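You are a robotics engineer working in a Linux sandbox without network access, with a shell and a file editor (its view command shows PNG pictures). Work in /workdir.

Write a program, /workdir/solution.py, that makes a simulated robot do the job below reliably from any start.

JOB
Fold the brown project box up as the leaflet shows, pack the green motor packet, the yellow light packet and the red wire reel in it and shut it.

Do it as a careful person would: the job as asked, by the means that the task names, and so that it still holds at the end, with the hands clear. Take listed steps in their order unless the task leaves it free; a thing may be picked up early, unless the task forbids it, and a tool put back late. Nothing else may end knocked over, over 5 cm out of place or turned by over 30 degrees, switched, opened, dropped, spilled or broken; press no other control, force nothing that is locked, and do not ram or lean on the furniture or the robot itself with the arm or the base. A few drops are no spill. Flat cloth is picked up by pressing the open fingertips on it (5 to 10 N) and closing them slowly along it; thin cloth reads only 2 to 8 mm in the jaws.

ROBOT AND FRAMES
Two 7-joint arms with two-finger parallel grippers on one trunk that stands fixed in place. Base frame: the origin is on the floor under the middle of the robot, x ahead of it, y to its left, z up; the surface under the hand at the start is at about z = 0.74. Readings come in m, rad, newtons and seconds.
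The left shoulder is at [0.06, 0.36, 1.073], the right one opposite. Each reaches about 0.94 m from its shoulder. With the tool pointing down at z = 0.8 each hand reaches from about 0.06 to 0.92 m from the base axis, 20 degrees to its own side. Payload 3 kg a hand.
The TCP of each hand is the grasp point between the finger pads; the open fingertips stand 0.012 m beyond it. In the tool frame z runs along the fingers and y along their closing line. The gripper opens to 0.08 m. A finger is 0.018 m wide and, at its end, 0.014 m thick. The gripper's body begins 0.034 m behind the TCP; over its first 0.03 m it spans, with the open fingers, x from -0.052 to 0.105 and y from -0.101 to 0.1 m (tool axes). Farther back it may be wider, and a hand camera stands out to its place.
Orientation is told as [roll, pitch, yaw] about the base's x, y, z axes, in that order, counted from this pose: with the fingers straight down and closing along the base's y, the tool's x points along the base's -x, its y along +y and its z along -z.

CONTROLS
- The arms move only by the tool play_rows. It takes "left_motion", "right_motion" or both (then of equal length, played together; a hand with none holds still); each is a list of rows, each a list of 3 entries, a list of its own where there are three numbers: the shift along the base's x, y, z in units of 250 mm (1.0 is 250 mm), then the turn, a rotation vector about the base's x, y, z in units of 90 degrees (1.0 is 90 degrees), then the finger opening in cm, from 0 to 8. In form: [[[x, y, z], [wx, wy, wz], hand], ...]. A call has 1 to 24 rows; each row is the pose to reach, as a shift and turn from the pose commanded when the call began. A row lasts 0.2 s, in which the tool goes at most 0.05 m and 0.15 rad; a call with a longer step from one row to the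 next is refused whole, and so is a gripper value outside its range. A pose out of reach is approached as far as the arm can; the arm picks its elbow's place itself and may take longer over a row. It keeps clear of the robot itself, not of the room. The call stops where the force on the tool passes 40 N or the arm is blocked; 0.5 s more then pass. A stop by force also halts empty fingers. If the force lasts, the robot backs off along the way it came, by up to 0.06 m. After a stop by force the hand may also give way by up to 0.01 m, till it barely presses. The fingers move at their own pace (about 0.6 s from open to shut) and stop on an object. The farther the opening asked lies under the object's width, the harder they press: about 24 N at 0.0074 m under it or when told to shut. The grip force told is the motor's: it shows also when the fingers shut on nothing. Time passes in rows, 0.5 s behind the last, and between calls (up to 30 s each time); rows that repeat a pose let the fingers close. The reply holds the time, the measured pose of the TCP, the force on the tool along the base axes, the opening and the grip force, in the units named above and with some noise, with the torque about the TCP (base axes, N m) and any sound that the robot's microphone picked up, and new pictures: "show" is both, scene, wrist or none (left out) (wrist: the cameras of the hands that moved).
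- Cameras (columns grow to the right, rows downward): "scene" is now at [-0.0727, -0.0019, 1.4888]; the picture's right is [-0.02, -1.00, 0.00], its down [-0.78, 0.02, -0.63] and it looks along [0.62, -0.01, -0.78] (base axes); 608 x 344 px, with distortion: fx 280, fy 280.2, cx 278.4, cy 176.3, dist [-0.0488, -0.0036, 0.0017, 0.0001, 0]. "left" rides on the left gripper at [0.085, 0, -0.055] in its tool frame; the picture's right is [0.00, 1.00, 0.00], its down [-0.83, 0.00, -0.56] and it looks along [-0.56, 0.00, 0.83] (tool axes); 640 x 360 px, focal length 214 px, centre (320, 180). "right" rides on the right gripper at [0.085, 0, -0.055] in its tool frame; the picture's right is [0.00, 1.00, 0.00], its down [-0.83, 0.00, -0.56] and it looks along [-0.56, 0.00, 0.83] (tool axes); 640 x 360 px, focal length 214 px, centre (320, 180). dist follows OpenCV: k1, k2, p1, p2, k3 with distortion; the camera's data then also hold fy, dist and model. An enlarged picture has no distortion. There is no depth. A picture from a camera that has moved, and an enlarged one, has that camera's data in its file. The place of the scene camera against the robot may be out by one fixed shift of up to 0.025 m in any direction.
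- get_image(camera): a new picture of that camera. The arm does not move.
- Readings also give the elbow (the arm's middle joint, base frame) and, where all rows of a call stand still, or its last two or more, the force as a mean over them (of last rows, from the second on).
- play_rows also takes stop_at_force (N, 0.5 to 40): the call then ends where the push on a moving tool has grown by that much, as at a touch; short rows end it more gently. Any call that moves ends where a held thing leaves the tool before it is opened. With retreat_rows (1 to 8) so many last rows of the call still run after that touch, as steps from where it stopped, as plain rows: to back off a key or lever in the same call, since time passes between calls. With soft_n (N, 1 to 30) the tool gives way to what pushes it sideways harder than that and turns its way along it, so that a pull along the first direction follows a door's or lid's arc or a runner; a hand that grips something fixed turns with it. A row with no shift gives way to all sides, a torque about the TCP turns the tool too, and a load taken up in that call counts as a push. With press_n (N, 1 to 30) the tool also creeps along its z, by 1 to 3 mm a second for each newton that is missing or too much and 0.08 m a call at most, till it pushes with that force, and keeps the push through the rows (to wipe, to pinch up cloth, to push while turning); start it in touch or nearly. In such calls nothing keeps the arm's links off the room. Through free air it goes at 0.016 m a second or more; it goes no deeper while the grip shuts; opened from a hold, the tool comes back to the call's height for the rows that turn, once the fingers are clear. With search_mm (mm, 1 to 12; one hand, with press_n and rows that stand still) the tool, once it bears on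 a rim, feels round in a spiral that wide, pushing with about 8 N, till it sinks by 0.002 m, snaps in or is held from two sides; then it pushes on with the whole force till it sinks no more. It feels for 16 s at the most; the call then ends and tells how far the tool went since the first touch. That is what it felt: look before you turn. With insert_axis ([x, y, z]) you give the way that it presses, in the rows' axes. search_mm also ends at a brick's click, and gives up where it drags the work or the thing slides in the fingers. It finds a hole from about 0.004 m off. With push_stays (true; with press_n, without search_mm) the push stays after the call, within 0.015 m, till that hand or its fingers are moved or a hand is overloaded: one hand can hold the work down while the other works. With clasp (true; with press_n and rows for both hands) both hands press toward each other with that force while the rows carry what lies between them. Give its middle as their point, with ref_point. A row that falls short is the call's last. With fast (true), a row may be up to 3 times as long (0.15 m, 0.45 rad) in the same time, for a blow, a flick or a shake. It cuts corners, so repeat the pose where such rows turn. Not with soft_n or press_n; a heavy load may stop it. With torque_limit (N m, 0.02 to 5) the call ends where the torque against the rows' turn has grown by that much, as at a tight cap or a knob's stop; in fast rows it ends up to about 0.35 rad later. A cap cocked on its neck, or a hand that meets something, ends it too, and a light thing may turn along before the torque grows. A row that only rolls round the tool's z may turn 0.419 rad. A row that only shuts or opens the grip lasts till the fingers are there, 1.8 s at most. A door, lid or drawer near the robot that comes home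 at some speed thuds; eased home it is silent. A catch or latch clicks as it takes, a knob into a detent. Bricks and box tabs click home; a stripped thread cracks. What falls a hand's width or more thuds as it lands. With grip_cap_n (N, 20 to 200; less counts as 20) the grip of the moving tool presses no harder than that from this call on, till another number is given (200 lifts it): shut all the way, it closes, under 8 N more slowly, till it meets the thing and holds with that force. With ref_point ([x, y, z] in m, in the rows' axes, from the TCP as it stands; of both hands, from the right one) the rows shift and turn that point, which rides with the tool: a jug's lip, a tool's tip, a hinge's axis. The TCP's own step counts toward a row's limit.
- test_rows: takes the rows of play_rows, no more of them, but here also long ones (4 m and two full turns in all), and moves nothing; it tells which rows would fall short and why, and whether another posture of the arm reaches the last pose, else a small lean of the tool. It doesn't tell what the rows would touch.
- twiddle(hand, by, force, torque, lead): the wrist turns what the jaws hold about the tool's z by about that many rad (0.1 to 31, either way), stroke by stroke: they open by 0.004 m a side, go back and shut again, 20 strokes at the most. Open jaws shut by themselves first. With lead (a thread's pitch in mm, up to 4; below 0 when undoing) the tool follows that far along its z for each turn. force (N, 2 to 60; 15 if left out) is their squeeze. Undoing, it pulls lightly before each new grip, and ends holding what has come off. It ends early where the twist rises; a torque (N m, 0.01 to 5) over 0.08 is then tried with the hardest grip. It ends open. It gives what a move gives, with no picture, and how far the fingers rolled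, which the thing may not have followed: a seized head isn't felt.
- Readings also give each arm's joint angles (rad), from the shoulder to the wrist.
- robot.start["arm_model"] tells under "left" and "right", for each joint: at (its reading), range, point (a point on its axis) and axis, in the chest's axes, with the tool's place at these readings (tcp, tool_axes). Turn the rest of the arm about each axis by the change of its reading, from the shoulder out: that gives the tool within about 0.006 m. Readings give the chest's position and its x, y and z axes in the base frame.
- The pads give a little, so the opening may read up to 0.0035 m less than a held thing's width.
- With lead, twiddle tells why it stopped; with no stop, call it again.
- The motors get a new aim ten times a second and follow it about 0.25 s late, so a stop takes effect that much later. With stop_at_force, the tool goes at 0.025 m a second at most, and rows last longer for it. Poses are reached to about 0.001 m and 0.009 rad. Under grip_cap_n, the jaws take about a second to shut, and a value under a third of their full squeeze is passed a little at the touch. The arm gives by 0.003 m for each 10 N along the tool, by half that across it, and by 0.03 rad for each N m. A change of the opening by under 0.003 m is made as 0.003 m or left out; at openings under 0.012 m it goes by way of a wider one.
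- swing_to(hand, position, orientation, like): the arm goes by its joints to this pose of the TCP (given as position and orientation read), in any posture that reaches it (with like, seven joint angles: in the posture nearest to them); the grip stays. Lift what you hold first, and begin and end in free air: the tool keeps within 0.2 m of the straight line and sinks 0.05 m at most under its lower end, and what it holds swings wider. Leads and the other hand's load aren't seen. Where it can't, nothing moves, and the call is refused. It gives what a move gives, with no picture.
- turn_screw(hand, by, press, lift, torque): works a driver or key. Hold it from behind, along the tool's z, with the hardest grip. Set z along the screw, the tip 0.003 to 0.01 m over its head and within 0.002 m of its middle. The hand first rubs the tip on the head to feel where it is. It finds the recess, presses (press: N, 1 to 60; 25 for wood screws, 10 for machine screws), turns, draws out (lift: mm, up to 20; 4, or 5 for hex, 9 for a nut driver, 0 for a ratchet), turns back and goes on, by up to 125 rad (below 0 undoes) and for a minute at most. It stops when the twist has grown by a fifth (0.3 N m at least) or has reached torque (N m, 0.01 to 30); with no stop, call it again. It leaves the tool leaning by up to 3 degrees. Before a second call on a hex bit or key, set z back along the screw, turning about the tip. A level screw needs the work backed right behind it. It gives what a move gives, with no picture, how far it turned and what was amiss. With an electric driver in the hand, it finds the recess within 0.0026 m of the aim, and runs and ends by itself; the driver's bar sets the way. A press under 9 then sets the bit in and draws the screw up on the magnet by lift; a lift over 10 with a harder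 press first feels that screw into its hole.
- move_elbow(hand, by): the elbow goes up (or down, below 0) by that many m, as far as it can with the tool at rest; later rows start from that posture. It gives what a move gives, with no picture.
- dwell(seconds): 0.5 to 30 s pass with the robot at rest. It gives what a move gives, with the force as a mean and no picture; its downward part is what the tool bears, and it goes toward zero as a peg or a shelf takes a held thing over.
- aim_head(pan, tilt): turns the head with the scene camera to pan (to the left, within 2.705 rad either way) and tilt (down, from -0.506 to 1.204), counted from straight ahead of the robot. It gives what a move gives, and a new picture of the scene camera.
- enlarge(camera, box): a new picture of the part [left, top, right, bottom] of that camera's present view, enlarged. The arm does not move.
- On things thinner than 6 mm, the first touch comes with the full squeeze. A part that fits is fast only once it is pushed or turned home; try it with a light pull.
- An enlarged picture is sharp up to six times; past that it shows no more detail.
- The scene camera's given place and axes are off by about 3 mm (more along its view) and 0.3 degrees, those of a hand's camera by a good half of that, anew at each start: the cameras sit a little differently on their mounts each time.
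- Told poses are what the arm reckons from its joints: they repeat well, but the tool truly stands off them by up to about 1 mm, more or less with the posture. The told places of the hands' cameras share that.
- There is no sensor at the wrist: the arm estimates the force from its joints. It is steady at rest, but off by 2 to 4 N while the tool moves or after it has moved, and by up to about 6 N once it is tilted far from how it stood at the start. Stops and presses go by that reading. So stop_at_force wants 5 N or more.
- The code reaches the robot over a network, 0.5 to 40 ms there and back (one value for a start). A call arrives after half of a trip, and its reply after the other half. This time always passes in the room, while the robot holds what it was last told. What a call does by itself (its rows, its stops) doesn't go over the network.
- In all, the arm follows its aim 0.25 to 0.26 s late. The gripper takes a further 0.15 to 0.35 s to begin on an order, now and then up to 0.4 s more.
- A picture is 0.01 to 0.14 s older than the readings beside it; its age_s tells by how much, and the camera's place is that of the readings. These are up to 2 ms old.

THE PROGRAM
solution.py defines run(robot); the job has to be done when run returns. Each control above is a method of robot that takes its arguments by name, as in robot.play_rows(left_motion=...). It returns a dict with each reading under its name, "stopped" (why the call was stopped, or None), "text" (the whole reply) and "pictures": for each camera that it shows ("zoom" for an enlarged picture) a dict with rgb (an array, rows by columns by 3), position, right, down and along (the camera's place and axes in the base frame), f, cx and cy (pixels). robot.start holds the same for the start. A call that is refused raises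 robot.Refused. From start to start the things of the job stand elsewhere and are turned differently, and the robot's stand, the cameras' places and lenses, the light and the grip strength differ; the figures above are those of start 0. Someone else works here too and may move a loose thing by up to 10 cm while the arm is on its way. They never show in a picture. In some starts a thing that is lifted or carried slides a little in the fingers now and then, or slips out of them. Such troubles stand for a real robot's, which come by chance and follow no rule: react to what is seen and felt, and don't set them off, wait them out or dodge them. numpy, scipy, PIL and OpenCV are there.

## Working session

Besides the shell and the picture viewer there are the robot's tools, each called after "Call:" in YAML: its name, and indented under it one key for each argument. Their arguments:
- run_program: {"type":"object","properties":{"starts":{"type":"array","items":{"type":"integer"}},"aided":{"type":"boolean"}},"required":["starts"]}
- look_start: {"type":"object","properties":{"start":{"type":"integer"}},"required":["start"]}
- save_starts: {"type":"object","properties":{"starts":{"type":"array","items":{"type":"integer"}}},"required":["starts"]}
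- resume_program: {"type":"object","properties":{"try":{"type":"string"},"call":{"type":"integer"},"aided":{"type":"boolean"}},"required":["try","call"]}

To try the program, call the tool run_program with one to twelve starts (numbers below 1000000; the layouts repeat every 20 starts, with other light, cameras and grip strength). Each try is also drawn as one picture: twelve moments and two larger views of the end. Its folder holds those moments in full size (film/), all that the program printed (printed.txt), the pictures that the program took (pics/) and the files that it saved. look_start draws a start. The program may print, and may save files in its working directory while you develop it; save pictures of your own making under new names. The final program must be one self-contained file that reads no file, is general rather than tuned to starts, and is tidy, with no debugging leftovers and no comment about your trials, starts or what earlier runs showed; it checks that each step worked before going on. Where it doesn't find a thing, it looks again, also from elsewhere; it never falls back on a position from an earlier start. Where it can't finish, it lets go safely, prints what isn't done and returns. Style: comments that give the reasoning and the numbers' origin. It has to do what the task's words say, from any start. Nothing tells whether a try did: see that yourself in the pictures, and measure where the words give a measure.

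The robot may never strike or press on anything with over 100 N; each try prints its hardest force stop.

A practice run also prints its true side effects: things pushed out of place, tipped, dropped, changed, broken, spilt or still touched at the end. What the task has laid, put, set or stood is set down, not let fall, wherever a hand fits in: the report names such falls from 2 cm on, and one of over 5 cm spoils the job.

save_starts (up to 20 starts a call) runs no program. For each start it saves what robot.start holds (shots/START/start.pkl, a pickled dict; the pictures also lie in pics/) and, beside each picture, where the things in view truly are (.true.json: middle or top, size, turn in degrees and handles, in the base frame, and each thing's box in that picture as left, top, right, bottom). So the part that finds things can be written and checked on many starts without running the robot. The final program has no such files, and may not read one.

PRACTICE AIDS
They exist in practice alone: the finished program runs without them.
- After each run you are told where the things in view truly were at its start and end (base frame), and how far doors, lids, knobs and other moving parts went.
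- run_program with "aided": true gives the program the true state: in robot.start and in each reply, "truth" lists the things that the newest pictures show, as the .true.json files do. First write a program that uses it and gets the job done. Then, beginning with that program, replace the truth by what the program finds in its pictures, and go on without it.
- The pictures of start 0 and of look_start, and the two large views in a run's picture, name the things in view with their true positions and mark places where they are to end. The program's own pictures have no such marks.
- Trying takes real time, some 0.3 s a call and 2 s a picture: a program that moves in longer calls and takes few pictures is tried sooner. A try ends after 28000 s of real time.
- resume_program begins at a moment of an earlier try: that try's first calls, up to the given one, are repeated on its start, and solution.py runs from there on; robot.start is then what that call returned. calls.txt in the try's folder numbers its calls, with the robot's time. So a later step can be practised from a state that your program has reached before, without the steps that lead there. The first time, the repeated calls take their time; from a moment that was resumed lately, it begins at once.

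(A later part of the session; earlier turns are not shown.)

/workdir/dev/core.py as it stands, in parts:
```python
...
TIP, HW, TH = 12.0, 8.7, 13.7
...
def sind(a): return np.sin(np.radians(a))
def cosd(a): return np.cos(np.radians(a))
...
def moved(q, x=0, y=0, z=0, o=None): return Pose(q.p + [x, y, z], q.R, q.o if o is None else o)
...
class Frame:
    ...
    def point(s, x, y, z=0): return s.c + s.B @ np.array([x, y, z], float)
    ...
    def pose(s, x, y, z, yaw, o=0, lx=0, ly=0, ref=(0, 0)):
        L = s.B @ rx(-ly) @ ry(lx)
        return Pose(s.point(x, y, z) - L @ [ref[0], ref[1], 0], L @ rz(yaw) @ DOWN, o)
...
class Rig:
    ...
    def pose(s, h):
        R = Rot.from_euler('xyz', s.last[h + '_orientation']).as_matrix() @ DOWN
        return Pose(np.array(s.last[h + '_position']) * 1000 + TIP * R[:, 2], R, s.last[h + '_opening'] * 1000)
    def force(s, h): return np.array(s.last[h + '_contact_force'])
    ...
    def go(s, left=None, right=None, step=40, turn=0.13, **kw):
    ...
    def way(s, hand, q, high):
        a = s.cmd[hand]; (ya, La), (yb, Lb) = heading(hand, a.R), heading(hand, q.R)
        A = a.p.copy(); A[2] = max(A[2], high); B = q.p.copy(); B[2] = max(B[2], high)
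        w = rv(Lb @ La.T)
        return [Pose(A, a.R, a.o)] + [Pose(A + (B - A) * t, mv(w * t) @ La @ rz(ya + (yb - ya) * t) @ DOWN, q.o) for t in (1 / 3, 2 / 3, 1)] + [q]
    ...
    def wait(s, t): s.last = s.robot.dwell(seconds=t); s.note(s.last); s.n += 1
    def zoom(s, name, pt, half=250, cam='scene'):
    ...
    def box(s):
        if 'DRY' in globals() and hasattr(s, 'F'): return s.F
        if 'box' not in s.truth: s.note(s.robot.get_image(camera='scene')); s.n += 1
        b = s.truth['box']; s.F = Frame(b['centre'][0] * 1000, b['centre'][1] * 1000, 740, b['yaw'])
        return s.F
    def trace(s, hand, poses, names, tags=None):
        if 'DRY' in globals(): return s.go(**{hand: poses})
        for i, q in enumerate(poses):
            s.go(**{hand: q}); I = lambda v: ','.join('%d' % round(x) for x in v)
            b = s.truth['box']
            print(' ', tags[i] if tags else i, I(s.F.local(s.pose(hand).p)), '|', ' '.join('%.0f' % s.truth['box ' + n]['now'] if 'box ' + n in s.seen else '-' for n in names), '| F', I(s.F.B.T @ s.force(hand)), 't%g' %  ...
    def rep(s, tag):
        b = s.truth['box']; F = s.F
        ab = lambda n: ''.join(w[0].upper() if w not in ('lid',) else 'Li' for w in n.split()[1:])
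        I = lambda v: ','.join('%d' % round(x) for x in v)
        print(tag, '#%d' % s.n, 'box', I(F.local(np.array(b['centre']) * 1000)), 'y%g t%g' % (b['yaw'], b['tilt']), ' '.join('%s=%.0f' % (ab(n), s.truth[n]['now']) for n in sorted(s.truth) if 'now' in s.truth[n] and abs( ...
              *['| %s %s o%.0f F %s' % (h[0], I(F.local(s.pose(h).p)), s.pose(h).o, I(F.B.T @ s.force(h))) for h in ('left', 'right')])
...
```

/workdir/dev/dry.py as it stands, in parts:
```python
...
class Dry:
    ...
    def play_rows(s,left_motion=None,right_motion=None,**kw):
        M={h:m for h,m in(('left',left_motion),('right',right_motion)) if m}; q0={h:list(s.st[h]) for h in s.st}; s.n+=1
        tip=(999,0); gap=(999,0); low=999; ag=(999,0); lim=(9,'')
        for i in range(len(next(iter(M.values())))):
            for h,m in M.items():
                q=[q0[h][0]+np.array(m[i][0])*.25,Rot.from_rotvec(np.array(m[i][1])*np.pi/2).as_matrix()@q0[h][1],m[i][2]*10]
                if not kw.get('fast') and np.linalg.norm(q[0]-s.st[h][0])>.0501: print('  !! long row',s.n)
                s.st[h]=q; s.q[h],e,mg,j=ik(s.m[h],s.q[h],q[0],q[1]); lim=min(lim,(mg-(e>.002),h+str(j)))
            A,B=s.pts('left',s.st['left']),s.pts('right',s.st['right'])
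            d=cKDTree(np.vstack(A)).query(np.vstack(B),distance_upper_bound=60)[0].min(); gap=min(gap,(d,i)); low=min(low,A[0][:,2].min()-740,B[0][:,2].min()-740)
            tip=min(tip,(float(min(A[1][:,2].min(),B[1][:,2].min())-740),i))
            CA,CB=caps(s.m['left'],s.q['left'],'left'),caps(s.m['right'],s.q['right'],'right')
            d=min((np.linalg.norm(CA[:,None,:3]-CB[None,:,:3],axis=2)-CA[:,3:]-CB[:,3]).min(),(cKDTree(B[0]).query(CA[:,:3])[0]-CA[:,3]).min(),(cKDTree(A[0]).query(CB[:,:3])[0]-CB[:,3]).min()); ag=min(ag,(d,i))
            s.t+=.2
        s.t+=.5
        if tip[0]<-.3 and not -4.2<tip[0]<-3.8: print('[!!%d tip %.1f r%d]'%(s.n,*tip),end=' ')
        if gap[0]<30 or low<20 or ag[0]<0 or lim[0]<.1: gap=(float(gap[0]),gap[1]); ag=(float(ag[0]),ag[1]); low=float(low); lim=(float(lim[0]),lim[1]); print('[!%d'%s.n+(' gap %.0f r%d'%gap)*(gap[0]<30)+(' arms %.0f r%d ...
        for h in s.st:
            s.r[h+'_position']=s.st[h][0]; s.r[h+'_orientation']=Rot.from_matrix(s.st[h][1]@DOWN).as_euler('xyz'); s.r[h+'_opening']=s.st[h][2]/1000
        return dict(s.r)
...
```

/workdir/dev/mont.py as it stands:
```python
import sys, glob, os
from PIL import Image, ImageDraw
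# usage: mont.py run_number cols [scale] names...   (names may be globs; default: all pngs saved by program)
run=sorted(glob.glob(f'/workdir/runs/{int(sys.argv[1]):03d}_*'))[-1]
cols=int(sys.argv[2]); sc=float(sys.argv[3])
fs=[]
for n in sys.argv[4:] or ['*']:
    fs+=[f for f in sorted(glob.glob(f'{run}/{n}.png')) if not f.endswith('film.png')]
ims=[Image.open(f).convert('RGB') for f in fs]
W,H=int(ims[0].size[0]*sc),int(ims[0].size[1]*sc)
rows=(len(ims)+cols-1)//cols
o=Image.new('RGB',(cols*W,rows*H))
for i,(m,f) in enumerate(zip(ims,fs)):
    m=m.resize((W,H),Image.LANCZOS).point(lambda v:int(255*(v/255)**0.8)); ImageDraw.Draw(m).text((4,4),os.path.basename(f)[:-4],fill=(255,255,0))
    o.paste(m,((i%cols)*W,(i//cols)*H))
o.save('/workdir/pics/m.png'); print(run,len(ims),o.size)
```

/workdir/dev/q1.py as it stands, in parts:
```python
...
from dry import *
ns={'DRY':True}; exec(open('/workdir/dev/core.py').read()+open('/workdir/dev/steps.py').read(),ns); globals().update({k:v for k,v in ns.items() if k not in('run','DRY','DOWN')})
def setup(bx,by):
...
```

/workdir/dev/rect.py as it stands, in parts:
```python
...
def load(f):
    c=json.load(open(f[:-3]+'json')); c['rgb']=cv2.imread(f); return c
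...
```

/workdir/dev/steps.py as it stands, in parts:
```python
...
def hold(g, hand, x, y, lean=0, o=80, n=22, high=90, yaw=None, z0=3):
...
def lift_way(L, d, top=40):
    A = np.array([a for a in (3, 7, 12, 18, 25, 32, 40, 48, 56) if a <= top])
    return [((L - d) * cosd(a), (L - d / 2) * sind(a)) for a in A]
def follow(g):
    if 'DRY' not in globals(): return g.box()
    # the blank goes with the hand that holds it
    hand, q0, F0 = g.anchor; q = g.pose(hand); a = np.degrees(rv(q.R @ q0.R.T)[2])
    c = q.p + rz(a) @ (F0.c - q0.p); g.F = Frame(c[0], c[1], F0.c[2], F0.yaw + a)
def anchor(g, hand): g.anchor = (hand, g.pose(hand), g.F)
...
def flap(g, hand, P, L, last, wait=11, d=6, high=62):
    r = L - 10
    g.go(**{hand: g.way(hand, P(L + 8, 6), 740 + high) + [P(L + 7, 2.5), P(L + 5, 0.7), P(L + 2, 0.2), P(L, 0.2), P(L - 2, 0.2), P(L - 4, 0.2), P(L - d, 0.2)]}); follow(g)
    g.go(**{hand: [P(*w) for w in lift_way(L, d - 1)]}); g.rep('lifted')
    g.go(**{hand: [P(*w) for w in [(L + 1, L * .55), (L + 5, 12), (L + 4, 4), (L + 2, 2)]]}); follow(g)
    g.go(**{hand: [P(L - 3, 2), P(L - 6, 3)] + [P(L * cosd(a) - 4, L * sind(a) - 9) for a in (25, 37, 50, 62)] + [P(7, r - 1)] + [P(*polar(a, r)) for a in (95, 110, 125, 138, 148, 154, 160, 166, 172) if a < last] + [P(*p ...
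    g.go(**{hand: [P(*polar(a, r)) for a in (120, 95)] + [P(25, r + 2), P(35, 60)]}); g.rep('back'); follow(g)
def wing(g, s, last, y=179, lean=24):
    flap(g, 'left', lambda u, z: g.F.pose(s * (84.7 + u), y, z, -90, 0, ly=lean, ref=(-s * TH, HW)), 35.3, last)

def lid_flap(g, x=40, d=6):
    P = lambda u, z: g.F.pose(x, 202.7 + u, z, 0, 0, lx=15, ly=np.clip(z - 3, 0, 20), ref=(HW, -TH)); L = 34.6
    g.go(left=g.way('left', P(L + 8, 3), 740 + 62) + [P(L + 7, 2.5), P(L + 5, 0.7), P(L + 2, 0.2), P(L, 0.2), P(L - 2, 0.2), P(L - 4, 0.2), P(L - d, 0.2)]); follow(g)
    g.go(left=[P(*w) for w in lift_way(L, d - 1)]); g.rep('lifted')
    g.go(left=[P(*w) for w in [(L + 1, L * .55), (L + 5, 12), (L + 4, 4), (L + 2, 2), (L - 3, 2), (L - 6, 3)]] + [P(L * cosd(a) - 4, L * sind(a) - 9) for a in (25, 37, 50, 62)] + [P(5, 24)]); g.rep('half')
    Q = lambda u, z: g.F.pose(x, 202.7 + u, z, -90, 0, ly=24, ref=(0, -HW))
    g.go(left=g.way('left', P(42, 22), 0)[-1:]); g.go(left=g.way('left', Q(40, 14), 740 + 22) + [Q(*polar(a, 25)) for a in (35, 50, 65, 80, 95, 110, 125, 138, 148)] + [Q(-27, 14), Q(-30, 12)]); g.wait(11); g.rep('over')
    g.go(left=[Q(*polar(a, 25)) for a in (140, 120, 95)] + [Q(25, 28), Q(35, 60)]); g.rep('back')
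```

Call:
resume_program:
  try: "049_start0"
  call: 128
  aided: true

```text
start 0: the program ran to its end; ended at 364 s after 31 calls; force stops 0; side effects: hk box roll is still touched; picture: runs/050_start0/film.png
truly, at the start (base frame, m): brown project box middle [0.541, 0.001, 0.741], turned -74.0 degrees; green motor packet middle [0.624, 0.235, 0.75], turned -130.0 degrees; brown project box inside top [0.542, 0.002, 0.743], turned -74.0 degrees; yellow light packet middle [0.434, 0.17, 0.749], turned 28.0 degrees; red wire reel middle [0.583, -0.242, 0.75], turned 102.0 degrees; brown project box right back ear middle [0.646, -0.083, 0.741], turned to 0.0 degrees (shut 90.0, open 0.0); brown project box right side middle [0.571, -0.105, 0.741], turned to 0.0 degrees (shut 90.0, open 0.0); deck spacer middle [0.586, 0.52, 0.766], turned 90.0 degrees; brass thumb nut middle [0.526, 0.52, 0.754], turned 90.0 degrees; brown project box right lid wing middle [0.716, -0.052, 0.741], turned to 0.0 degrees (shut 90.0, open 0.0); brown project box left back ear middle [0.585, 0.129, 0.741], turned to 0.0 degrees (shut 90.0, open 0.0); brown project box right front ear middle [0.494, -0.127, 0.741], turned to -0.0 degrees (shut 90.0, open 0.0); rover battery middle [0.466, 0.527, 0.755], turned -90.0 degrees; brown project box left lid wing middle [0.661, 0.14, 0.741], turned to 0.0 degrees (shut 90.0, open 0.0); brown project box left side middle [0.51, 0.108, 0.741], turned to 0.0 degrees (shut 90.0, open 0.0); deck spacer middle [0.586, 0.57, 0.766], turned 90.0 degrees
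truly, at the end (base frame, m): brown project box middle [0.53, -0.038, 0.741], turned 1.0 degrees; brown project box inside top [0.53, -0.036, 0.743], turned 1.0 degrees; yellow light packet middle [0.437, 0.274, 0.749], turned 3.0 degrees; brown project box wall top middle [0.531, -0.091, 0.785], turned to 88.2 degrees (shut 90.0, open 0.0); brown project box inner wall middle [0.531, -0.087, 0.763], turned to 90.8 degrees (shut 90.0, open 0.0); brown project box front wall middle [0.531, -0.094, 0.763], turned to 90.6 degrees (shut 90.0, open 0.0); brown project box lid flap middle [0.528, 0.155, 0.789], turned to 96.3 degrees (shut 90.0, open 0.0); brown project box lid middle [0.528, 0.111, 0.76], turned to 6.2 degrees (shut 90.0, open 0.0); brown project box right side middle [0.619, -0.037, 0.763], turned to 90.2 degrees (shut 90.0, open 0.0); brown project box left side middle [0.441, -0.039, 0.763], turned to 90.1 degrees (shut 90.0, open 0.0); brown project box right back ear middle [0.594, 0.016, 0.763], turned to 90.1 degrees (shut 90.0, open 0.0); brown project box left back ear middle [0.465, 0.014, 0.763], turned to 89.9 degrees (shut 90.0, open 0.0); brown project box left lid wing middle [0.441, 0.109, 0.775], turned to 79.1 degrees (shut 90.0, open 0.0); brown project box right lid wing middle [0.617, 0.111, 0.775], turned to 75.2 degrees (shut 90.0, open 0.0); brown project box back wall middle [0.529, 0.04, 0.744], turned to 7.9 degrees (shut 90.0, open 0.0); brass thumb nut middle [0.526, 0.52, 0.754], turned 90.0 degrees
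truly, parts that move: brown project box right back ear turns from 90 (shut) to 0 (open) degrees: 0 at the start, 0 to 90.1 on the way, 90.1 at the end; brown project box right side turns from 90 (shut) to 0 (open) degrees: 0 at the start, 0 to 90.3 on the way, 90.2 at the end; brown project box right lid wing turns from 90 (shut) to 0 (open) degrees: 0 at the start, 0 to 127.2 on the way, 75.2 at the end; brown project box left back ear turns from 90 (shut) to 0 (open) degrees: 0 at the start, 0 to 90 on the way, 89.9 at the end; brown project box right front ear turns from 90 (shut) to 0 (open) degrees: -0 at the start, -0 to -0 on the way, -0 at the end; brown project box left lid wing turns from 90 (shut) to 0 (open) degrees: 0 at the start, 0 to 79.2 on the way, 79.1 at the end; brown project box left side turns from 90 (shut) to 0 (open) degrees: 0 at the start, 0 to 90.2 on the way, 90.1 at the end; brown project box back wall turns from 90 (shut) to 0 (open) degrees: -0.1 at the start, -0.2 to 7.9 on the way, 7.9 at the end
resync
hold 17.0
held #3 box 0,0,2 y1 t0 IW=91 LBE=90 LLiW=79 LS=90 RBE=90 RLiW=75 RS=90 WT=88 | l 134,172,64 o0 F -1,0,-3 | r -14,120,8 o80 F -5,-3,19
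lifted #6 box 0,0,2 y1 t0 IW=91 LBE=90 LLiW=79 LS=90 LiF=37 RBE=90 RLiW=75 RS=90 WT=88 | l 33,242,20 o0 F 1,9,-1 | r -13,120,8 o80 F -6,-6,22
half #7 box 0,-1,2 y0 t0 IW=91 LBE=90 LLiW=79 LS=90 LiF=72 RBE=90 RLiW=75 RS=90 WT=88 | l 32,223,23 o0 F -1,5,2 | r -12,120,8 o80 F -4,-5,21
over #11 box 0,-1,2 y0 t0 IW=91 LBE=90 LLiW=79 LS=90 LiF=161 RBE=90 RLiW=75 RS=90 WT=88 | l 41,182,11 o0 F -1,7,4 | r -12,120,8 o80 F -2,-4,20
back #12 box 0,0,2 y0 t0 IW=91 LBE=90 LLiW=79 LS=90 LiF=96 RBE=90 RLiW=75 RS=90 WT=88 | l 40,245,56 o0 F -1,1,-1 | r -12,120,8 o80 F -2,-4,20
held #16 box 0,0,1 y1 t0 FW=90 IW=91 LBE=90 LS=90 LiF=96 RBE=90 RLiW=75 RS=90 WT=88 | l 40,247,56 o0 F 0,2,0 | r 0,-45,51 o80 F -3,0,20
touch #17 box 0,0,1 y1 t0 FW=90 IW=91 LBE=90 LLiW=79 LS=90 LiF=109 RBE=90 RLiW=75 RS=90 WT=88 | l 0,216,1 o0 F -2,10,-1 | r 0,-45,51 o80 F -1,0,20
  1 0,215,2 | - 1 108 79 75 | F -1,8,0 
  2 0,215,4 | - 1 106 79 75 | F -2,9,-2 
  4 0,215,10 | - 3 106 79 75 | F -1,8,-2 
  7 0,214,16 | - 4 102 79 75 | F -1,8,-1 
  11 0,211,25 | - 6 99 79 75 | F -1,8,-3 
  15 0,209,34 | - 9 98 79 75 | F 0,6,0 
  20 0,204,45 | - 12 97 79 75 | F -1,6,1 
  26 0,197,58 | - 16 96 79 75 | F 0,4,-1 
  32 0,190,70 | - 19 96 79 75 | F -1,5,-1 
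  39 0,179,84 | - 21 96 79 75 | F -1,5,-2 
  46 0,168,96 | - 23 96 79 75 | F -2,5,0 
end #30 box 0,-1,1 y1 t0 FW=91 IW=91 LBE=90 LLiW=79 LS=90 Li=6 LiF=96 RBE=90 RLiW=75 RS=90 WT=88 | l 0,235,55 o0 F -1,1,-3 | r 1,-46,51 o80 F 1,0,21
```

```bash
cd /workdir; tail -3 runs/050_start0/calls.txt; cat > dev/t3.py <<'EOF'
LID = ['back wall', 'lid', 'lid flap', 'left lid wing', 'right lid wing']
def main(g):
    Q = lambda y, z, lean=28: g.F.pose(0, y, z, -90, 40, ly=lean, ref=(0, -HW))
    A = lambda R, a: Q(56.6 + R * cosd(a), 1.5 + R * sind(a))
    C = lambda r, th, lean=28: Q(56.6 + r * cosd(th) + 1.5 * sind(th), 44.5 + r * sind(th) - 1.5 * cosd(th), lean)
    g.go(left=g.way('left', Q(225, 12), 740 + 55) + [A(150, 4), A(138, 5), A(130, 12), A(125, 25), A(122, 40)]); g.rep('a')
    g.trace('left', [A(118, 55), A(112, 70), A(104, 85), C(55, 100), C(55, 110), C(55, 118)], LID)
    g.wait(10)
    g.go(left=[A(104, 85), A(112, 70), A(120, 50), A(150, 45)]); g.wait(2); g.rep('rest')
    g.zoom('a1', g.F.point(0, 40, 40), 200)
    g.go(left=[A(120, 50), A(112, 70), A(104, 85), C(55, 100), C(55, 110)])
    T = (118, 125, 132, 139, 146)
    g.trace('left', [C(55, t) for t in T], LID, T)
    g.zoom('a2', g.F.point(0, 0, 40), 150)
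    q = g.cmd['right']
    g.go(right=[moved(q, z=4), moved(q, z=8), moved(q, y=-8, z=11), moved(q, y=-40, z=12), moved(q, y=-100, z=12)]); g.rep('free')
    T = ((55, 152, 25), (56, 157, 20), (58, 161, 15), (60, 165, 10), (62, 169, 5), (64, 173, 0), (66, 177, 0), (68, 180, 0), (68, 182, 0))
    g.trace('left', [C(*t) for t in T], LID, T)
    g.zoom('a3', g.F.point(0, 0, 40), 150)
    g.wait(10)
    g.go(left=[moved(g.cmd['left'], z=z) for z in (3, 10, 40, 80)]); g.rep('off'); g.wait(10); g.rep('end')
    g.go(left=moved(g.cmd['left'], y=200))
    g.zoom('a4', g.F.point(0, 0, 40), 150); g.rep('end')
EOF
BX=.529 BY=-.035 dev/mk t3
```

```text
157 362.4 s dwell
158 364.3 s play_rows
159 364.3 s enlarge
a 1; rest 5; free 10; off 14; end 15; end 17; 
time 18
```

Call:
resume_program:
  try: "050_start0"
  call: 158
  aided: true

```text
start 0: the program ran to its end; ended at 397 s after 23 calls; force stops 0; side effects: hk box lid is still touched; picture: runs/051_start0/film.png
truly, at the start (base frame, m): brown project box middle [0.541, 0.001, 0.741], turned -74.0 degrees; green motor packet middle [0.624, 0.235, 0.75], turned -130.0 degrees; brown project box inside top [0.542, 0.002, 0.743], turned -74.0 degrees; yellow light packet middle [0.434, 0.17, 0.749], turned 28.0 degrees; red wire reel middle [0.583, -0.242, 0.75], turned 102.0 degrees; brown project box right back ear middle [0.646, -0.083, 0.741], turned to 0.0 degrees (shut 90.0, open 0.0); brown project box right side middle [0.571, -0.105, 0.741], turned to 0.0 degrees (shut 90.0, open 0.0); deck spacer middle [0.586, 0.52, 0.766], turned 90.0 degrees; brass thumb nut middle [0.526, 0.52, 0.754], turned 90.0 degrees; brown project box right lid wing middle [0.716, -0.052, 0.741],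 turned to 0.0 degrees (shut 90.0, open 0.0); brown project box left back ear middle [0.585, 0.129, 0.741], turned to 0.0 degrees (shut 90.0, open 0.0); brown project box right front ear middle [0.494, -0.127, 0.741], turned to -0.0 degrees (shut 90.0, open 0.0); rover battery middle [0.466, 0.527, 0.755], turned -90.0 degrees; brown project box left lid wing middle [0.661, 0.14, 0.741], turned to 0.0 degrees (shut 90.0, open 0.0); brown project box left side middle [0.51, 0.108, 0.741], turned to 0.0 degrees (shut 90.0, open 0.0); deck spacer middle [0.586, 0.57, 0.766], turned 90.0 degrees
truly, at the end (base frame, m): brown project box middle [0.534, -0.051, 0.741], turned -1.0 degrees; green motor packet middle [0.644, 0.264, 0.75], turned -180.0 degrees; brown project box inside top [0.534, -0.049, 0.743], turned -1.0 degrees; yellow light packet middle [0.437, 0.274, 0.749], turned 3.0 degrees; red wire reel middle [0.584, -0.258, 0.75], turned 102.0 degrees; brown project box lid middle [0.534, -0.032, 0.821], turned to 43.5 degrees (shut 90.0, open 0.0); brown project box lid flap middle [0.534, -0.079, 0.844], turned to 96.2 degrees (shut 90.0, open 0.0); brown project box back wall middle [0.534, 0.005, 0.763], turned to 91.4 degrees (shut 90.0, open 0.0); brown project box wall top middle [0.533, -0.105, 0.785], turned to 88.2 degrees (shut 90.0, open 0.0); brown project box front wall middle [0.533, -0.108, 0.763], turned to 89.3 degrees (shut 90.0, open 0.0); brown project box left lid wing middle [0.445, -0.044, 0.812], turned to 74.7 degrees (shut 90.0, open 0.0); brown project box left back ear middle [0.468, -0.005, 0.763], turned to 108.3 degrees (shut 90.0, open 0.0); brown project box right lid wing middle [0.623, -0.045, 0.812], turned to 71.9 degrees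 (shut 90.0, open 0.0); brown project box right back ear middle [0.6, -0.006, 0.763], turned to 108.4 degrees (shut 90.0, open 0.0); brown project box inner wall middle [0.533, -0.101, 0.764], turned to 90.8 degrees (shut 90.0, open 0.0); brown project box left side middle [0.444, -0.05, 0.763], turned to 88.8 degrees (shut 90.0, open 0.0)
truly, parts that move: brown project box right back ear turns from 90 (shut) to 0 (open) degrees: 0 at the start, 0 to 108.4 on the way, 108.4 at the end; brown project box right side turns from 90 (shut) to 0 (open) degrees: 0 at the start, 0 to 90.3 on the way, 88.8 at the end; brown project box right lid wing turns from 90 (shut) to 0 (open) degrees: 0 at the start, 0 to 75.3 on the way, 71.9 at the end; brown project box left back ear turns from 90 (shut) to 0 (open) degrees: 0 at the start, 0 to 108.3 on the way, 108.3 at the end; brown project box right front ear turns from 90 (shut) to 0 (open) degrees: -0 at the start, -0 to -0 on the way, -0 at the end; brown project box left lid wing turns from 90 (shut) to 0 (open) degrees: 0 at the start, 0 to 79.1 on the way, 74.7 at the end; brown project box left side turns from 90 (shut) to 0 (open) degrees: 0 at the start, 0 to 90.2 on the way, 88.8 at the end; brown project box back wall turns from 90 (shut) to 0 (open) degrees: -0.2 at the start, -0.2 to 91.4 on the way, 91.4 at the end
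a #1 box 1,-1,1 y1 t0 BW=20 IW=91 LBE=90 LLiW=79 LS=90 Li=32 LiF=96 RBE=90 RLiW=75 RS=90 WT=88 | l 0,159,77 o40 F 0,7,1 | r 1,-46,51 o80 F 1,-2,22
  0 -1,133,94 | 30 38 96 79 75 | F 0,3,-3 
  1 0,103,103 | 46 37 96 79 75 | F -1,2,-2 
  2 1,74,102 | 62 37 96 79 75 | F -1,3,-2 
  3 1,56,94 | 75 35 96 79 75 | F 0,2,-1 
  4 0,47,93 | 81 34 96 79 75 | F -2,1,-1 
  5 0,40,90 | 86 34 96 79 75 | F -1,3,-1 
rest #10 box 1,0,1 y1 t0 BW=46 IW=91 LBE=90 LLiW=79 LS=90 Li=17 LiF=96 RBE=90 RLiW=75 RS=90 WT=88 | l -1,170,103 o40 F -1,1,-2 | r 2,-45,51 o80 F 2,-1,20
  118 0,40,90 | 90 27 96 79 75 | F -2,4,-1 
  125 0,34,87 | 91 33 96 79 75 | F 1,3,-2 
  132 0,29,83 | 91 40 96 79 75 | F -1,3,0 
  139 0,26,81 | 91 44 96 79 75 | F -1,9,4 
  146 1,24,80 | 91 44 96 78 74 | F -5,18,17 
free #20 box 3,-6,1 y0 t0 BW=91 FW=89 IW=91 LBE=108 LLiW=75 LS=89 Li=43 LiF=96 RBE=108 RLiW=72 RS=89 WT=88 | l 2,20,80 o40 F -1,8,17 | r -2,-144,56 o80 F 1,2,-1
  (55, 152, 25) 3,17,79 | 91 43 96 75 72 | F -1,11,24 
SHORT left 14 ['time_s: 397.1', 'left_position: [0.5331, -0.0186, 0.8299]'] [-0.012, 0.616, 0.63, 2.152, -0.086, 0.288, -0.981]
quit #23 box 4,-13,1 y-1 t0 BW=91 FW=89 IW=91 LBE=108 LLiW=75 LS=89 Li=44 LiF=96 RBE=108 RLiW=72 RS=89 WT=88 | l 3,15,79 o40 F -2,11,28 | r -2,-144,56 o80 F 2,1,0
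```

```bash
cd /workdir; python3 dev/mont.py 51 1 1.5 a1 a2 zq
```

```text
/workdir/runs/051_start0 3 (912, 1557)
```

View /workdir/pics/m.png

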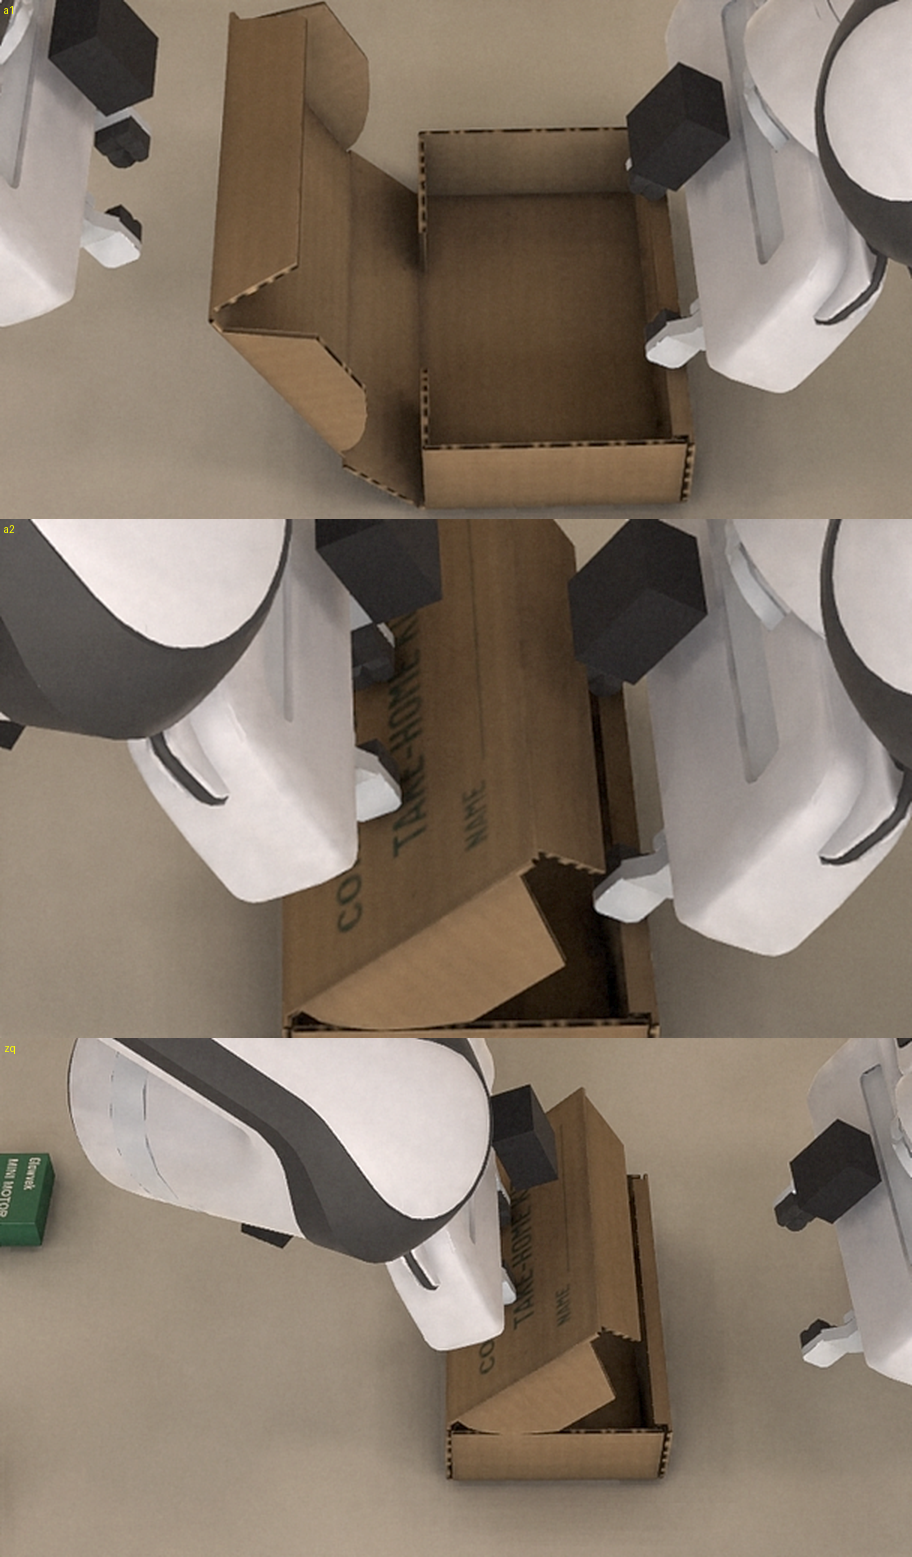

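```bash
cd /workdir
sed -n '110,114p' runs/048_start0/calls.txt; python3 - <<'EOF'
s=open('/workdir/dev/steps.py').read()
s=s[:s.index('def lid_flap')]+'''def lid_flap(g, x=40):
    flap(g, 'left', lambda u, z: g.F.pose(x, 202.7 + u, z, 0, 0, lx=15, ly=np.clip(z - 3, 0, 20), ref=(HW, -TH)), 34.6, 105, wait=2)
LID = ['back wall', 'lid', 'lid flap', 'left lid wing', 'right lid wing']
def d2(a): return np.array([cosd(a), sind(a)])
def behind(g, y, z, lean=28, x=0): return g.F.pose(x, y, z, -90, 40, ly=lean, ref=(0, -HW))
def on_chord(g, R, a): return behind(g, *([56.6, 1.5] + R * d2(a)))
def on_lid(g, r, th, lean=28, x=0): return behind(g, *([56, 44.5] + r * d2(th) + 1.5 * d2(th - 90)), lean, x)
def lid_up(g):
    P = lambda u, z, roll=0: g.F.pose(0, 56.6 + u, z, 0, 0, ly=roll, ref=(0, -TH)); L = 147.6
    g.go(left=g.way('left', P(L + 16, 6), 740 + 62) + [P(L + 12, 2.5), P(L + 8, 0.7), P(L + 4, 0.2), P(L, 0.2), P(L - 2, 0.2), P(L - 4, 0.2)]); g.rep('touch')
    g.go(left=[P((L - 5) * cosd(a), (L - 5) * sind(a), min(30, a)) for a in (1, 2, 4, 7, 11, 15, 20, 26, 32, 39, 46)]); g.rep('lifted')
    g.wait(3)
    g.go(left=[P(L + 5, 80, 30), P(L + 40, 60, 25)]); g.rep('rest')
    g.go(left=g.way('left', behind(g, 235, 12), 740 + 55) + [on_chord(g, *a) for a in ((150, 4), (138, 5), (130, 12), (125, 25), (122, 40), (118, 55), (112, 70), (104, 85))] + [on_lid(g, 50, t) for t in (100, 110, 120)]); g.wait(4); g.rep('upright')
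    g.go(left=[on_chord(g, *a) for a in ((104, 85), (112, 70), (120, 50), (150, 45))]); g.rep('rest')
def shut(g):
    g.go(left=[on_chord(g, *a) for a in ((120, 50), (112, 70), (104, 85))] + [on_lid(g, 55, t) for t in (100, 110, 118)]); g.rep('118')
    q = g.cmd['right']
    g.go(right=[moved(q, z=4), moved(q, z=8), moved(q, y=-8, z=11), moved(q, y=-50, z=20)]); g.rep('free')
    T = ((52, 126), (49, 134), (46, 142), (43, 150))
    g.trace('left', [on_lid(g, *t) for t in T], LID, T)
    def tuck(th, ph, r): return g.F.pose(0, *([56, 44.5] + 103.1 * d2(th) + r * d2(th + ph) + 1.5 * d2(th + ph - 90)), 90, 60, ly=-30, ref=(0, HW))
    g.go(right=[moved(tuck(150, 35, 30), y=-25, z=5), tuck(150, 35, 30)])
    for th, ph, r in ((150, 55, 29), (150, 70, 28), (151, 85, 27), (153, 97, 26), (156, 107, 25), (160, 107, 22), (164, 106, 17), (168, 102, 11)):
        g.go(left=on_lid(g, 42, th, min(28, 178 - th)), right=tuck(th, ph, r)); g.rep('tuck %d %d' % (th, ph))
    g.zoom('a2', g.F.point(0, 0, 40), 150)
    g.go(right=[moved(g.cmd['right'], y=-y, z=z) for y, z in ((8, 1), (20, 3), (100, 20))]); g.rep('let')
    T = ((44, 172, 6), (46, 176, 2), (48, 180, 0), (48, 183, 0))
    g.trace('left', [on_lid(g, *t) for t in T], LID, T)
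    g.wait(10)
    g.go(left=[moved(g.cmd['left'], z=z) for z in (3, 10, 40, 80)]); g.rep('off'); g.wait(10)
    g.go(left=moved(g.cmd['left'], y=200))
    g.zoom('a4', g.F.point(0, 0, 40), 150); g.rep('end')
'''
open('/workdir/dev/steps.py','w').write(s)
open('/workdir/dev/t3.py','w').write('''def main(g):
    hold(g, 'right', 35, 103, lean=-32, o=40, high=70); g.box(); anchor(g, 'right'); g.rep('held')
    wing(g, -1, 163)
    hold(g, 'right', -15, 112, lean=-32, o=80, high=25); g.box(); anchor(g, 'right'); g.rep('held')
    wing(g, 1, 166)
    lid_flap(g)
    hold(g, 'right', 0, -54, lean=-33, z0=46, high=70); g.box(); anchor(g, 'right'); g.rep('held')
    lid_up(g); g.box()
    shut(g)
''')
s=open('/workdir/dev/core.py').read()
s=s.replace("if 'now' in s.truth[n] and abs(s.truth[n]['now']) > 1.5 and n in s.seen)","if 'now' in s.truth[n] and abs(s.truth[n]['now']) > 1.5 and n in s.seen and (abs(s.truth[n]['now'] - 90) > 2.5 or 'lid' in n or 'back wall' in n))")
open('/workdir/dev/core.py','w').write(s)
EOF
sed -i 's/or low<20 or/or low<6 or/; s/\*(low<20)/*(low<6)/' dev/dry.py; BX=.529 BY=-.035 dev/mk t3
```

```text
110 245.3 s enlarge
111 246.7 s play_rows
112 250.7 s play_rows
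113 251.6 s play_rows
114 255.3 s play_rows
[!!2 tip -3.0 r23] held 3; lifted 6; [!8 arms -3 r14] over 9; back 10; [!!10 tip -2.0 r0] held 12; [!12 arms -10 r3] lifted 14; over 17; back 18; [!17 gap 26 r23 arms -4 r23] [!18 gap 26 r0 arms -6 r0] [!19 gap 26 r0 arms -4 r0] lifted 21; [!20 gap 30 r4] [!21 gap 26 r1 arms -3 r1] over 24; [!22 gap 23 r0] back 25; [!!23 tip -2.0 r0] held 27; touch 28; lifted 29; rest 31; upright 34; rest 35; 118 36; free 37; tuck 150 55 40; tuck 150 70 41; tuck 151 85 42; tuck 153 97 43; tuck 156 107 44; [!40 gap 28 r0] tuck 160 107 45; [!41 gap 24 r0] tuck 164 106 46; [!42 gap 21 r0] tuck 168 102 47; [!44 gap 29 r0] let 49; off 52; end 55; 
time 89
```

```bash
cd /workdir; python3 - <<'EOF'
s=open('/workdir/dev/steps.py').read()
s=s.replace("def on_lid(g, r, th, lean=28, x=0): return behind(g, *([56, 44.5] + r * d2(th) + 1.5 * d2(th - 90)), lean, x)",
"def on_lid(g, r, th, lean=28, x=0): return behind(g, *([56, 44.5] + r * d2(th) + (1.5 + 2 * HW * max(0, sind(th + lean - 180))) * d2(th - 90)), lean, x)")
s=s.replace("on_lid(g, 42, th, min(28, 178 - th))","on_lid(g, 43, th)").replace("((44, 172, 6), (46, 176, 2), (48, 180, 0), (48, 183, 0))","((46, 172, 20), (50, 176, 10), (54, 180, 0), (54, 183, 0))")
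open('/workdir/dev/steps.py','w').write(s)
EOF
BX=.529 BY=-.035 dev/mk t3 | tr ';' '\n' | tail -14
```

```text
 free 37
 tuck 150 55 40
 tuck 150 70 41
 tuck 151 85 42
 tuck 153 97 43
 tuck 156 107 44
 tuck 160 107 45
 tuck 164 106 46
 tuck 168 102 47
 let 49
 off 52
 end 55
 
time 90
```

Call:
resume_program:
  try: "048_start0"
  call: 110
  aided: true

```text
start 0: the program ran to its end; ended at 255 s after 6 calls; force stops 1, the hardest at 40 N; side effects: hk box lid is still touched; picture: runs/052_start0/film.png
truly, at the start (base frame, m): brown project box middle [0.541, 0.001, 0.741], turned -74.0 degrees; green motor packet middle [0.624, 0.235, 0.75], turned -130.0 degrees; brown project box inside top [0.542, 0.002, 0.743], turned -74.0 degrees; yellow light packet middle [0.434, 0.17, 0.749], turned 28.0 degrees; red wire reel middle [0.583, -0.242, 0.75], turned 102.0 degrees; brown project box right back ear middle [0.646, -0.083, 0.741], turned to 0.0 degrees (shut 90.0, open 0.0); brown project box right side middle [0.571, -0.105, 0.741], turned to 0.0 degrees (shut 90.0, open 0.0); deck spacer middle [0.586, 0.52, 0.766], turned 90.0 degrees; brass thumb nut middle [0.526, 0.52, 0.754], turned 90.0 degrees; brown project box right lid wing middle [0.716, -0.052, 0.741], turned to 0.0 degrees (shut 90.0, open 0.0); brown project box left back ear middle [0.585, 0.129, 0.741], turned to 0.0 degrees (shut 90.0, open 0.0); brown project box right front ear middle [0.494, -0.127, 0.741], turned to -0.0 degrees (shut 90.0, open 0.0); rover battery middle [0.466, 0.527, 0.755], turned -90.0 degrees; brown project box left lid wing middle [0.661, 0.14, 0.741], turned to 0.0 degrees (shut 90.0, open 0.0); brown project box left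 side middle [0.51, 0.108, 0.741], turned to 0.0 degrees (shut 90.0, open 0.0); deck spacer middle [0.586, 0.57, 0.766], turned 90.0 degrees
truly, at the end (base frame, m): brown project box middle [0.531, -0.035, 0.742], turned 1.0 degrees; green motor packet middle [0.644, 0.264, 0.75], turned -180.0 degrees; brown project box inside top [0.531, -0.034, 0.743], turned 1.0 degrees; yellow light packet middle [0.433, 0.274, 0.749], turned 0.0 degrees; red wire reel middle [0.584, -0.258, 0.75], turned 102.0 degrees; brown project box back wall middle [0.529, 0.043, 0.742], turned to -0.1 degrees (shut 90.0, open 0.0); brown project box left lid wing middle [0.428, 0.116, 0.742], turned to 0.3 degrees (shut 90.0, open 0.0); brown project box right back ear middle [0.594, 0.019, 0.763], turned to 90.1 degrees (shut 90.0, open 0.0); brown project box lid middle [0.528, 0.116, 0.741], turned to 0.1 degrees (shut 90.0, open 0.0); brown project box right lid wing middle [0.627, 0.121, 0.742], turned to 0.4 degrees (shut 90.0, open 0.0); brown project box left back ear middle [0.465, 0.016, 0.763], turned to 90.0 degrees (shut 90.0, open 0.0); brown project box right side middle [0.62, -0.033, 0.763], turned to 90.3 degrees (shut 90.0, open 0.0); brown project box lid flap middle [0.526, 0.184, 0.742], turned to 0.0 degrees (shut 90.0, open 0.0); brown project box inner wall middle [0.532, -0.085, 0.764], turned to 90.9 degrees (shut 90.0, open 0.0); brown project box left side middle [0.442, -0.037, 0.763], turned to 90.2 degrees (shut 90.0, open 0.0); brown project box wall top middle [0.532, -0.089, 0.785], turned to 88.1 degrees (shut 90.0, open 0.0)
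truly, parts that move: brown project box right back ear turns from 90 (shut) to 0 (open) degrees: 0 at the start, -11.9 to 155.6 on the way, 90.1 at the end; brown project box right side turns from 90 (shut) to 0 (open) degrees: 0 at the start, 0 to 90.3 on the way, 90.3 at the end; brown project box right lid wing turns from 90 (shut) to 0 (open) degrees: 0 at the start, 0 to 0.4 on the way, 0.4 at the end; brown project box left back ear turns from 90 (shut) to 0 (open) degrees: 0 at the start, 0 to 155.2 on the way, 90 at the end; brown project box right front ear turns from 90 (shut) to 0 (open) degrees: -0 at the start, -0 to -0 on the way, -0 at the end; brown project box left lid wing turns from 90 (shut) to 0 (open) degrees: 0 at the start, 0 to 0.4 on the way, 0.3 at the end; brown project box left side turns from 90 (shut) to 0 (open) degrees: 0 at the start, 0 to 90.2 on the way, 90.2 at the end; brown project box wall top turns from 90 (shut) to 0 (open) degrees: 87.9 at the start, 87.9 to 88.1 on the way, 88.1 at the end
resync
hold 15.8
held #3 box 0,0,2 y2 t0  | l 0,260,91 o0 F -1,1,0 | r 36,110,8 o40 F -3,-3,20
STOP stopped in row 14 (left hand): the force on the tool passed its limit at 40 N (the readings are from after the stop); the commande
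quit #6 box 1,0,2 y1 t0  | l -136,172,4 o0 F -2,1,-2 | r 36,110,8 o40 F -1,-1,3
```

```bash
cd /workdir; tail -6 runs/052_start0/calls.txt; ls runs/052_start0/film; python3 - <<'EOF'
from PIL import Image
a=Image.open('/workdir/runs/052_start0/zq.png'); b=Image.open('/workdir/runs/052_start0/film.png'); print(b.size)
b=b.crop((0,b.size[1]*6//10,b.size[0],b.size[1]))
o=Image.new('RGB',(b.size[0],b.size[1]+346)); o.paste(b,(0,0)); o.paste(a,(0,b.size[1])); o.save('/workdir/pics/m.png')
EOF
```

```text
111 246.6 s play_rows
112 250.5 s play_rows
113 251.4 s play_rows
114 254.6 s play_rows
115 254.6 s get_image
116 254.7 s enlarge
00_202s.png
01_202s.png
02_216s.png
03_216s.png
04_232s.png
05_232s.png
06_245s.png
07_245s.png
08_255s.png
09_255s.png
10_255s.png
11_255s.png
(1280, 1000)
```

View /workdir/pics/m.png

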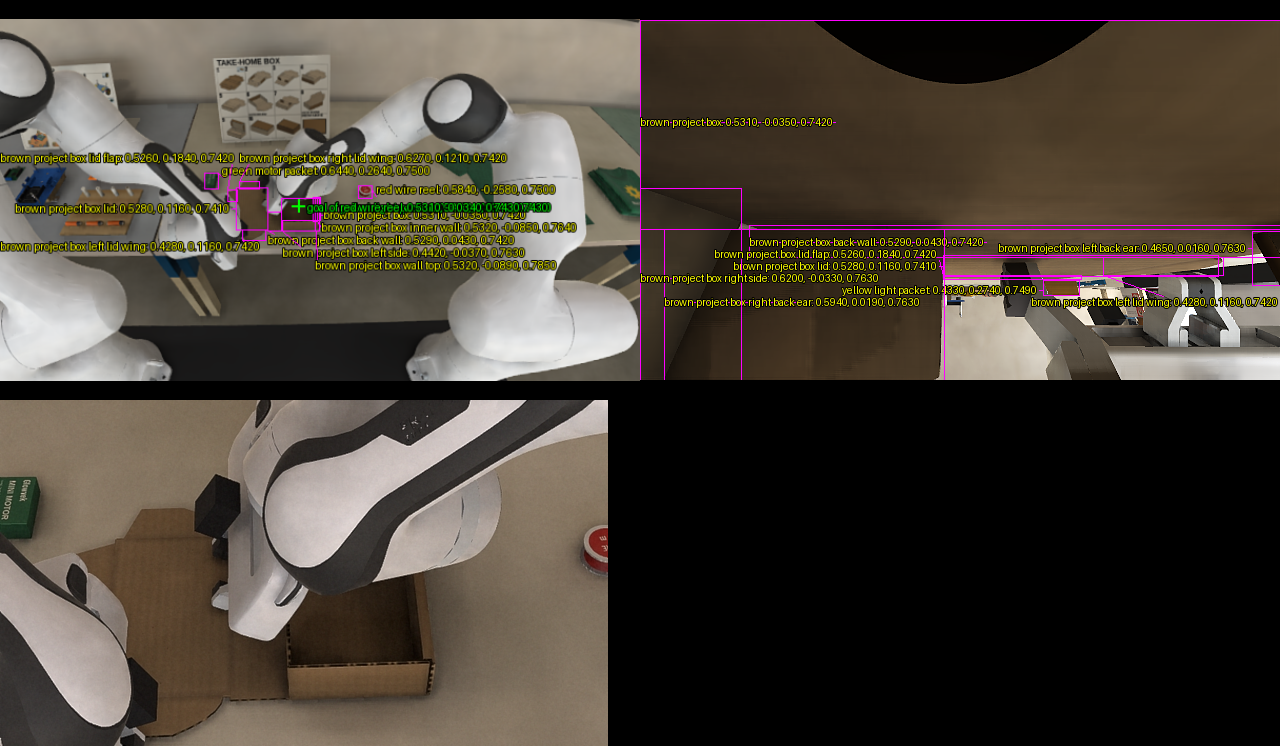

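```bash
cd /workdir; python3 - <<'EOF'
s=open('/workdir/dev/steps.py').read()
s=s.replace("""    g.go(**{hand: g.way(hand, P(L + 8, 6), 740 + high) + [P(L + 7, 2.5), P(L + 5, 0.7), P(L + 2, 0.2), P(L, 0.2), P(L - 2, 0.2), P(L - 4, 0.2), P(L - d, 0.2)]}); follow(g)
    g.go(**{hand: [P(*w) for w in lift_way(L, d - 1)]}); g.rep('lifted')""","""    P0 = P; q = P0(L + 7, 0)
    g.go(**{hand: g.way(hand, moved(q, z=14), 740 + high) + [moved(q, z=z) for z in (8, 5, 3.5, 2.5, 1.5, 0.5, -0.5, -1.5, -2.5)]})
    dz = g.pose(hand).p[2] - q.p[2] if 'DRY' not in globals() else 0; print('table at %.2f' % dz, g.force(hand))
    P = lambda u, z: moved(P0(u, z), z=dz)
    g.go(**{hand: [P(L + 7, 0), P(L + 7, 0.8), P(L + 5, 0.8), P(L + 2, 0.6), P(L, 0.5), P(L - 2, 0.5), P(L - 4, 0.5), P(L - d, 0.5)]}); follow(g); print('  edge', g.pose(hand).p - P(L, 0).p, g.force(hand))
    g.go(**{hand: [P(*w) for w in lift_way(L, d - 1)]}); g.rep('lifted')""")
open('/workdir/dev/steps.py','w').write(s)
EOF
BX=.529 BY=-.035 dev/mk t3 | tail -1; python3 - <<'EOF'
import json,glob
for i in range(20):
    for t in json.load(open(f'/workdir/shots/{i}/pics/000_scene.true.json'))['things'] if glob.glob(f'/workdir/shots/{i}/pics/000_scene.true.json') else []:
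        if t['name']=='brown project box': print(i,t['foot_top_z'],end='; ')
EOF
```

```text
time 97
0 [0.74, 0.743]; 1 [0.74, 0.743]; 2 [0.74, 0.743]; 3 [0.74, 0.743]; 4 [0.74, 0.743]; 5 [0.74, 0.743]; 6 [0.74, 0.743]; 7 [0.74, 0.743]; 8 [0.74, 0.743]; 9 [0.74, 0.743]; 10 [0.74, 0.743]; 11 [0.74, 0.743]; 12 [0.74, 0.743]; 13 [0.74, 0.743]; 14 [0.74, 0.743]; 15 [0.74, 0.743]; 16 [0.74, 0.743]; 17 [0.74, 0.743]; 18 [0.74, 0.743]; 19 [0.74, 0.743]; 
```

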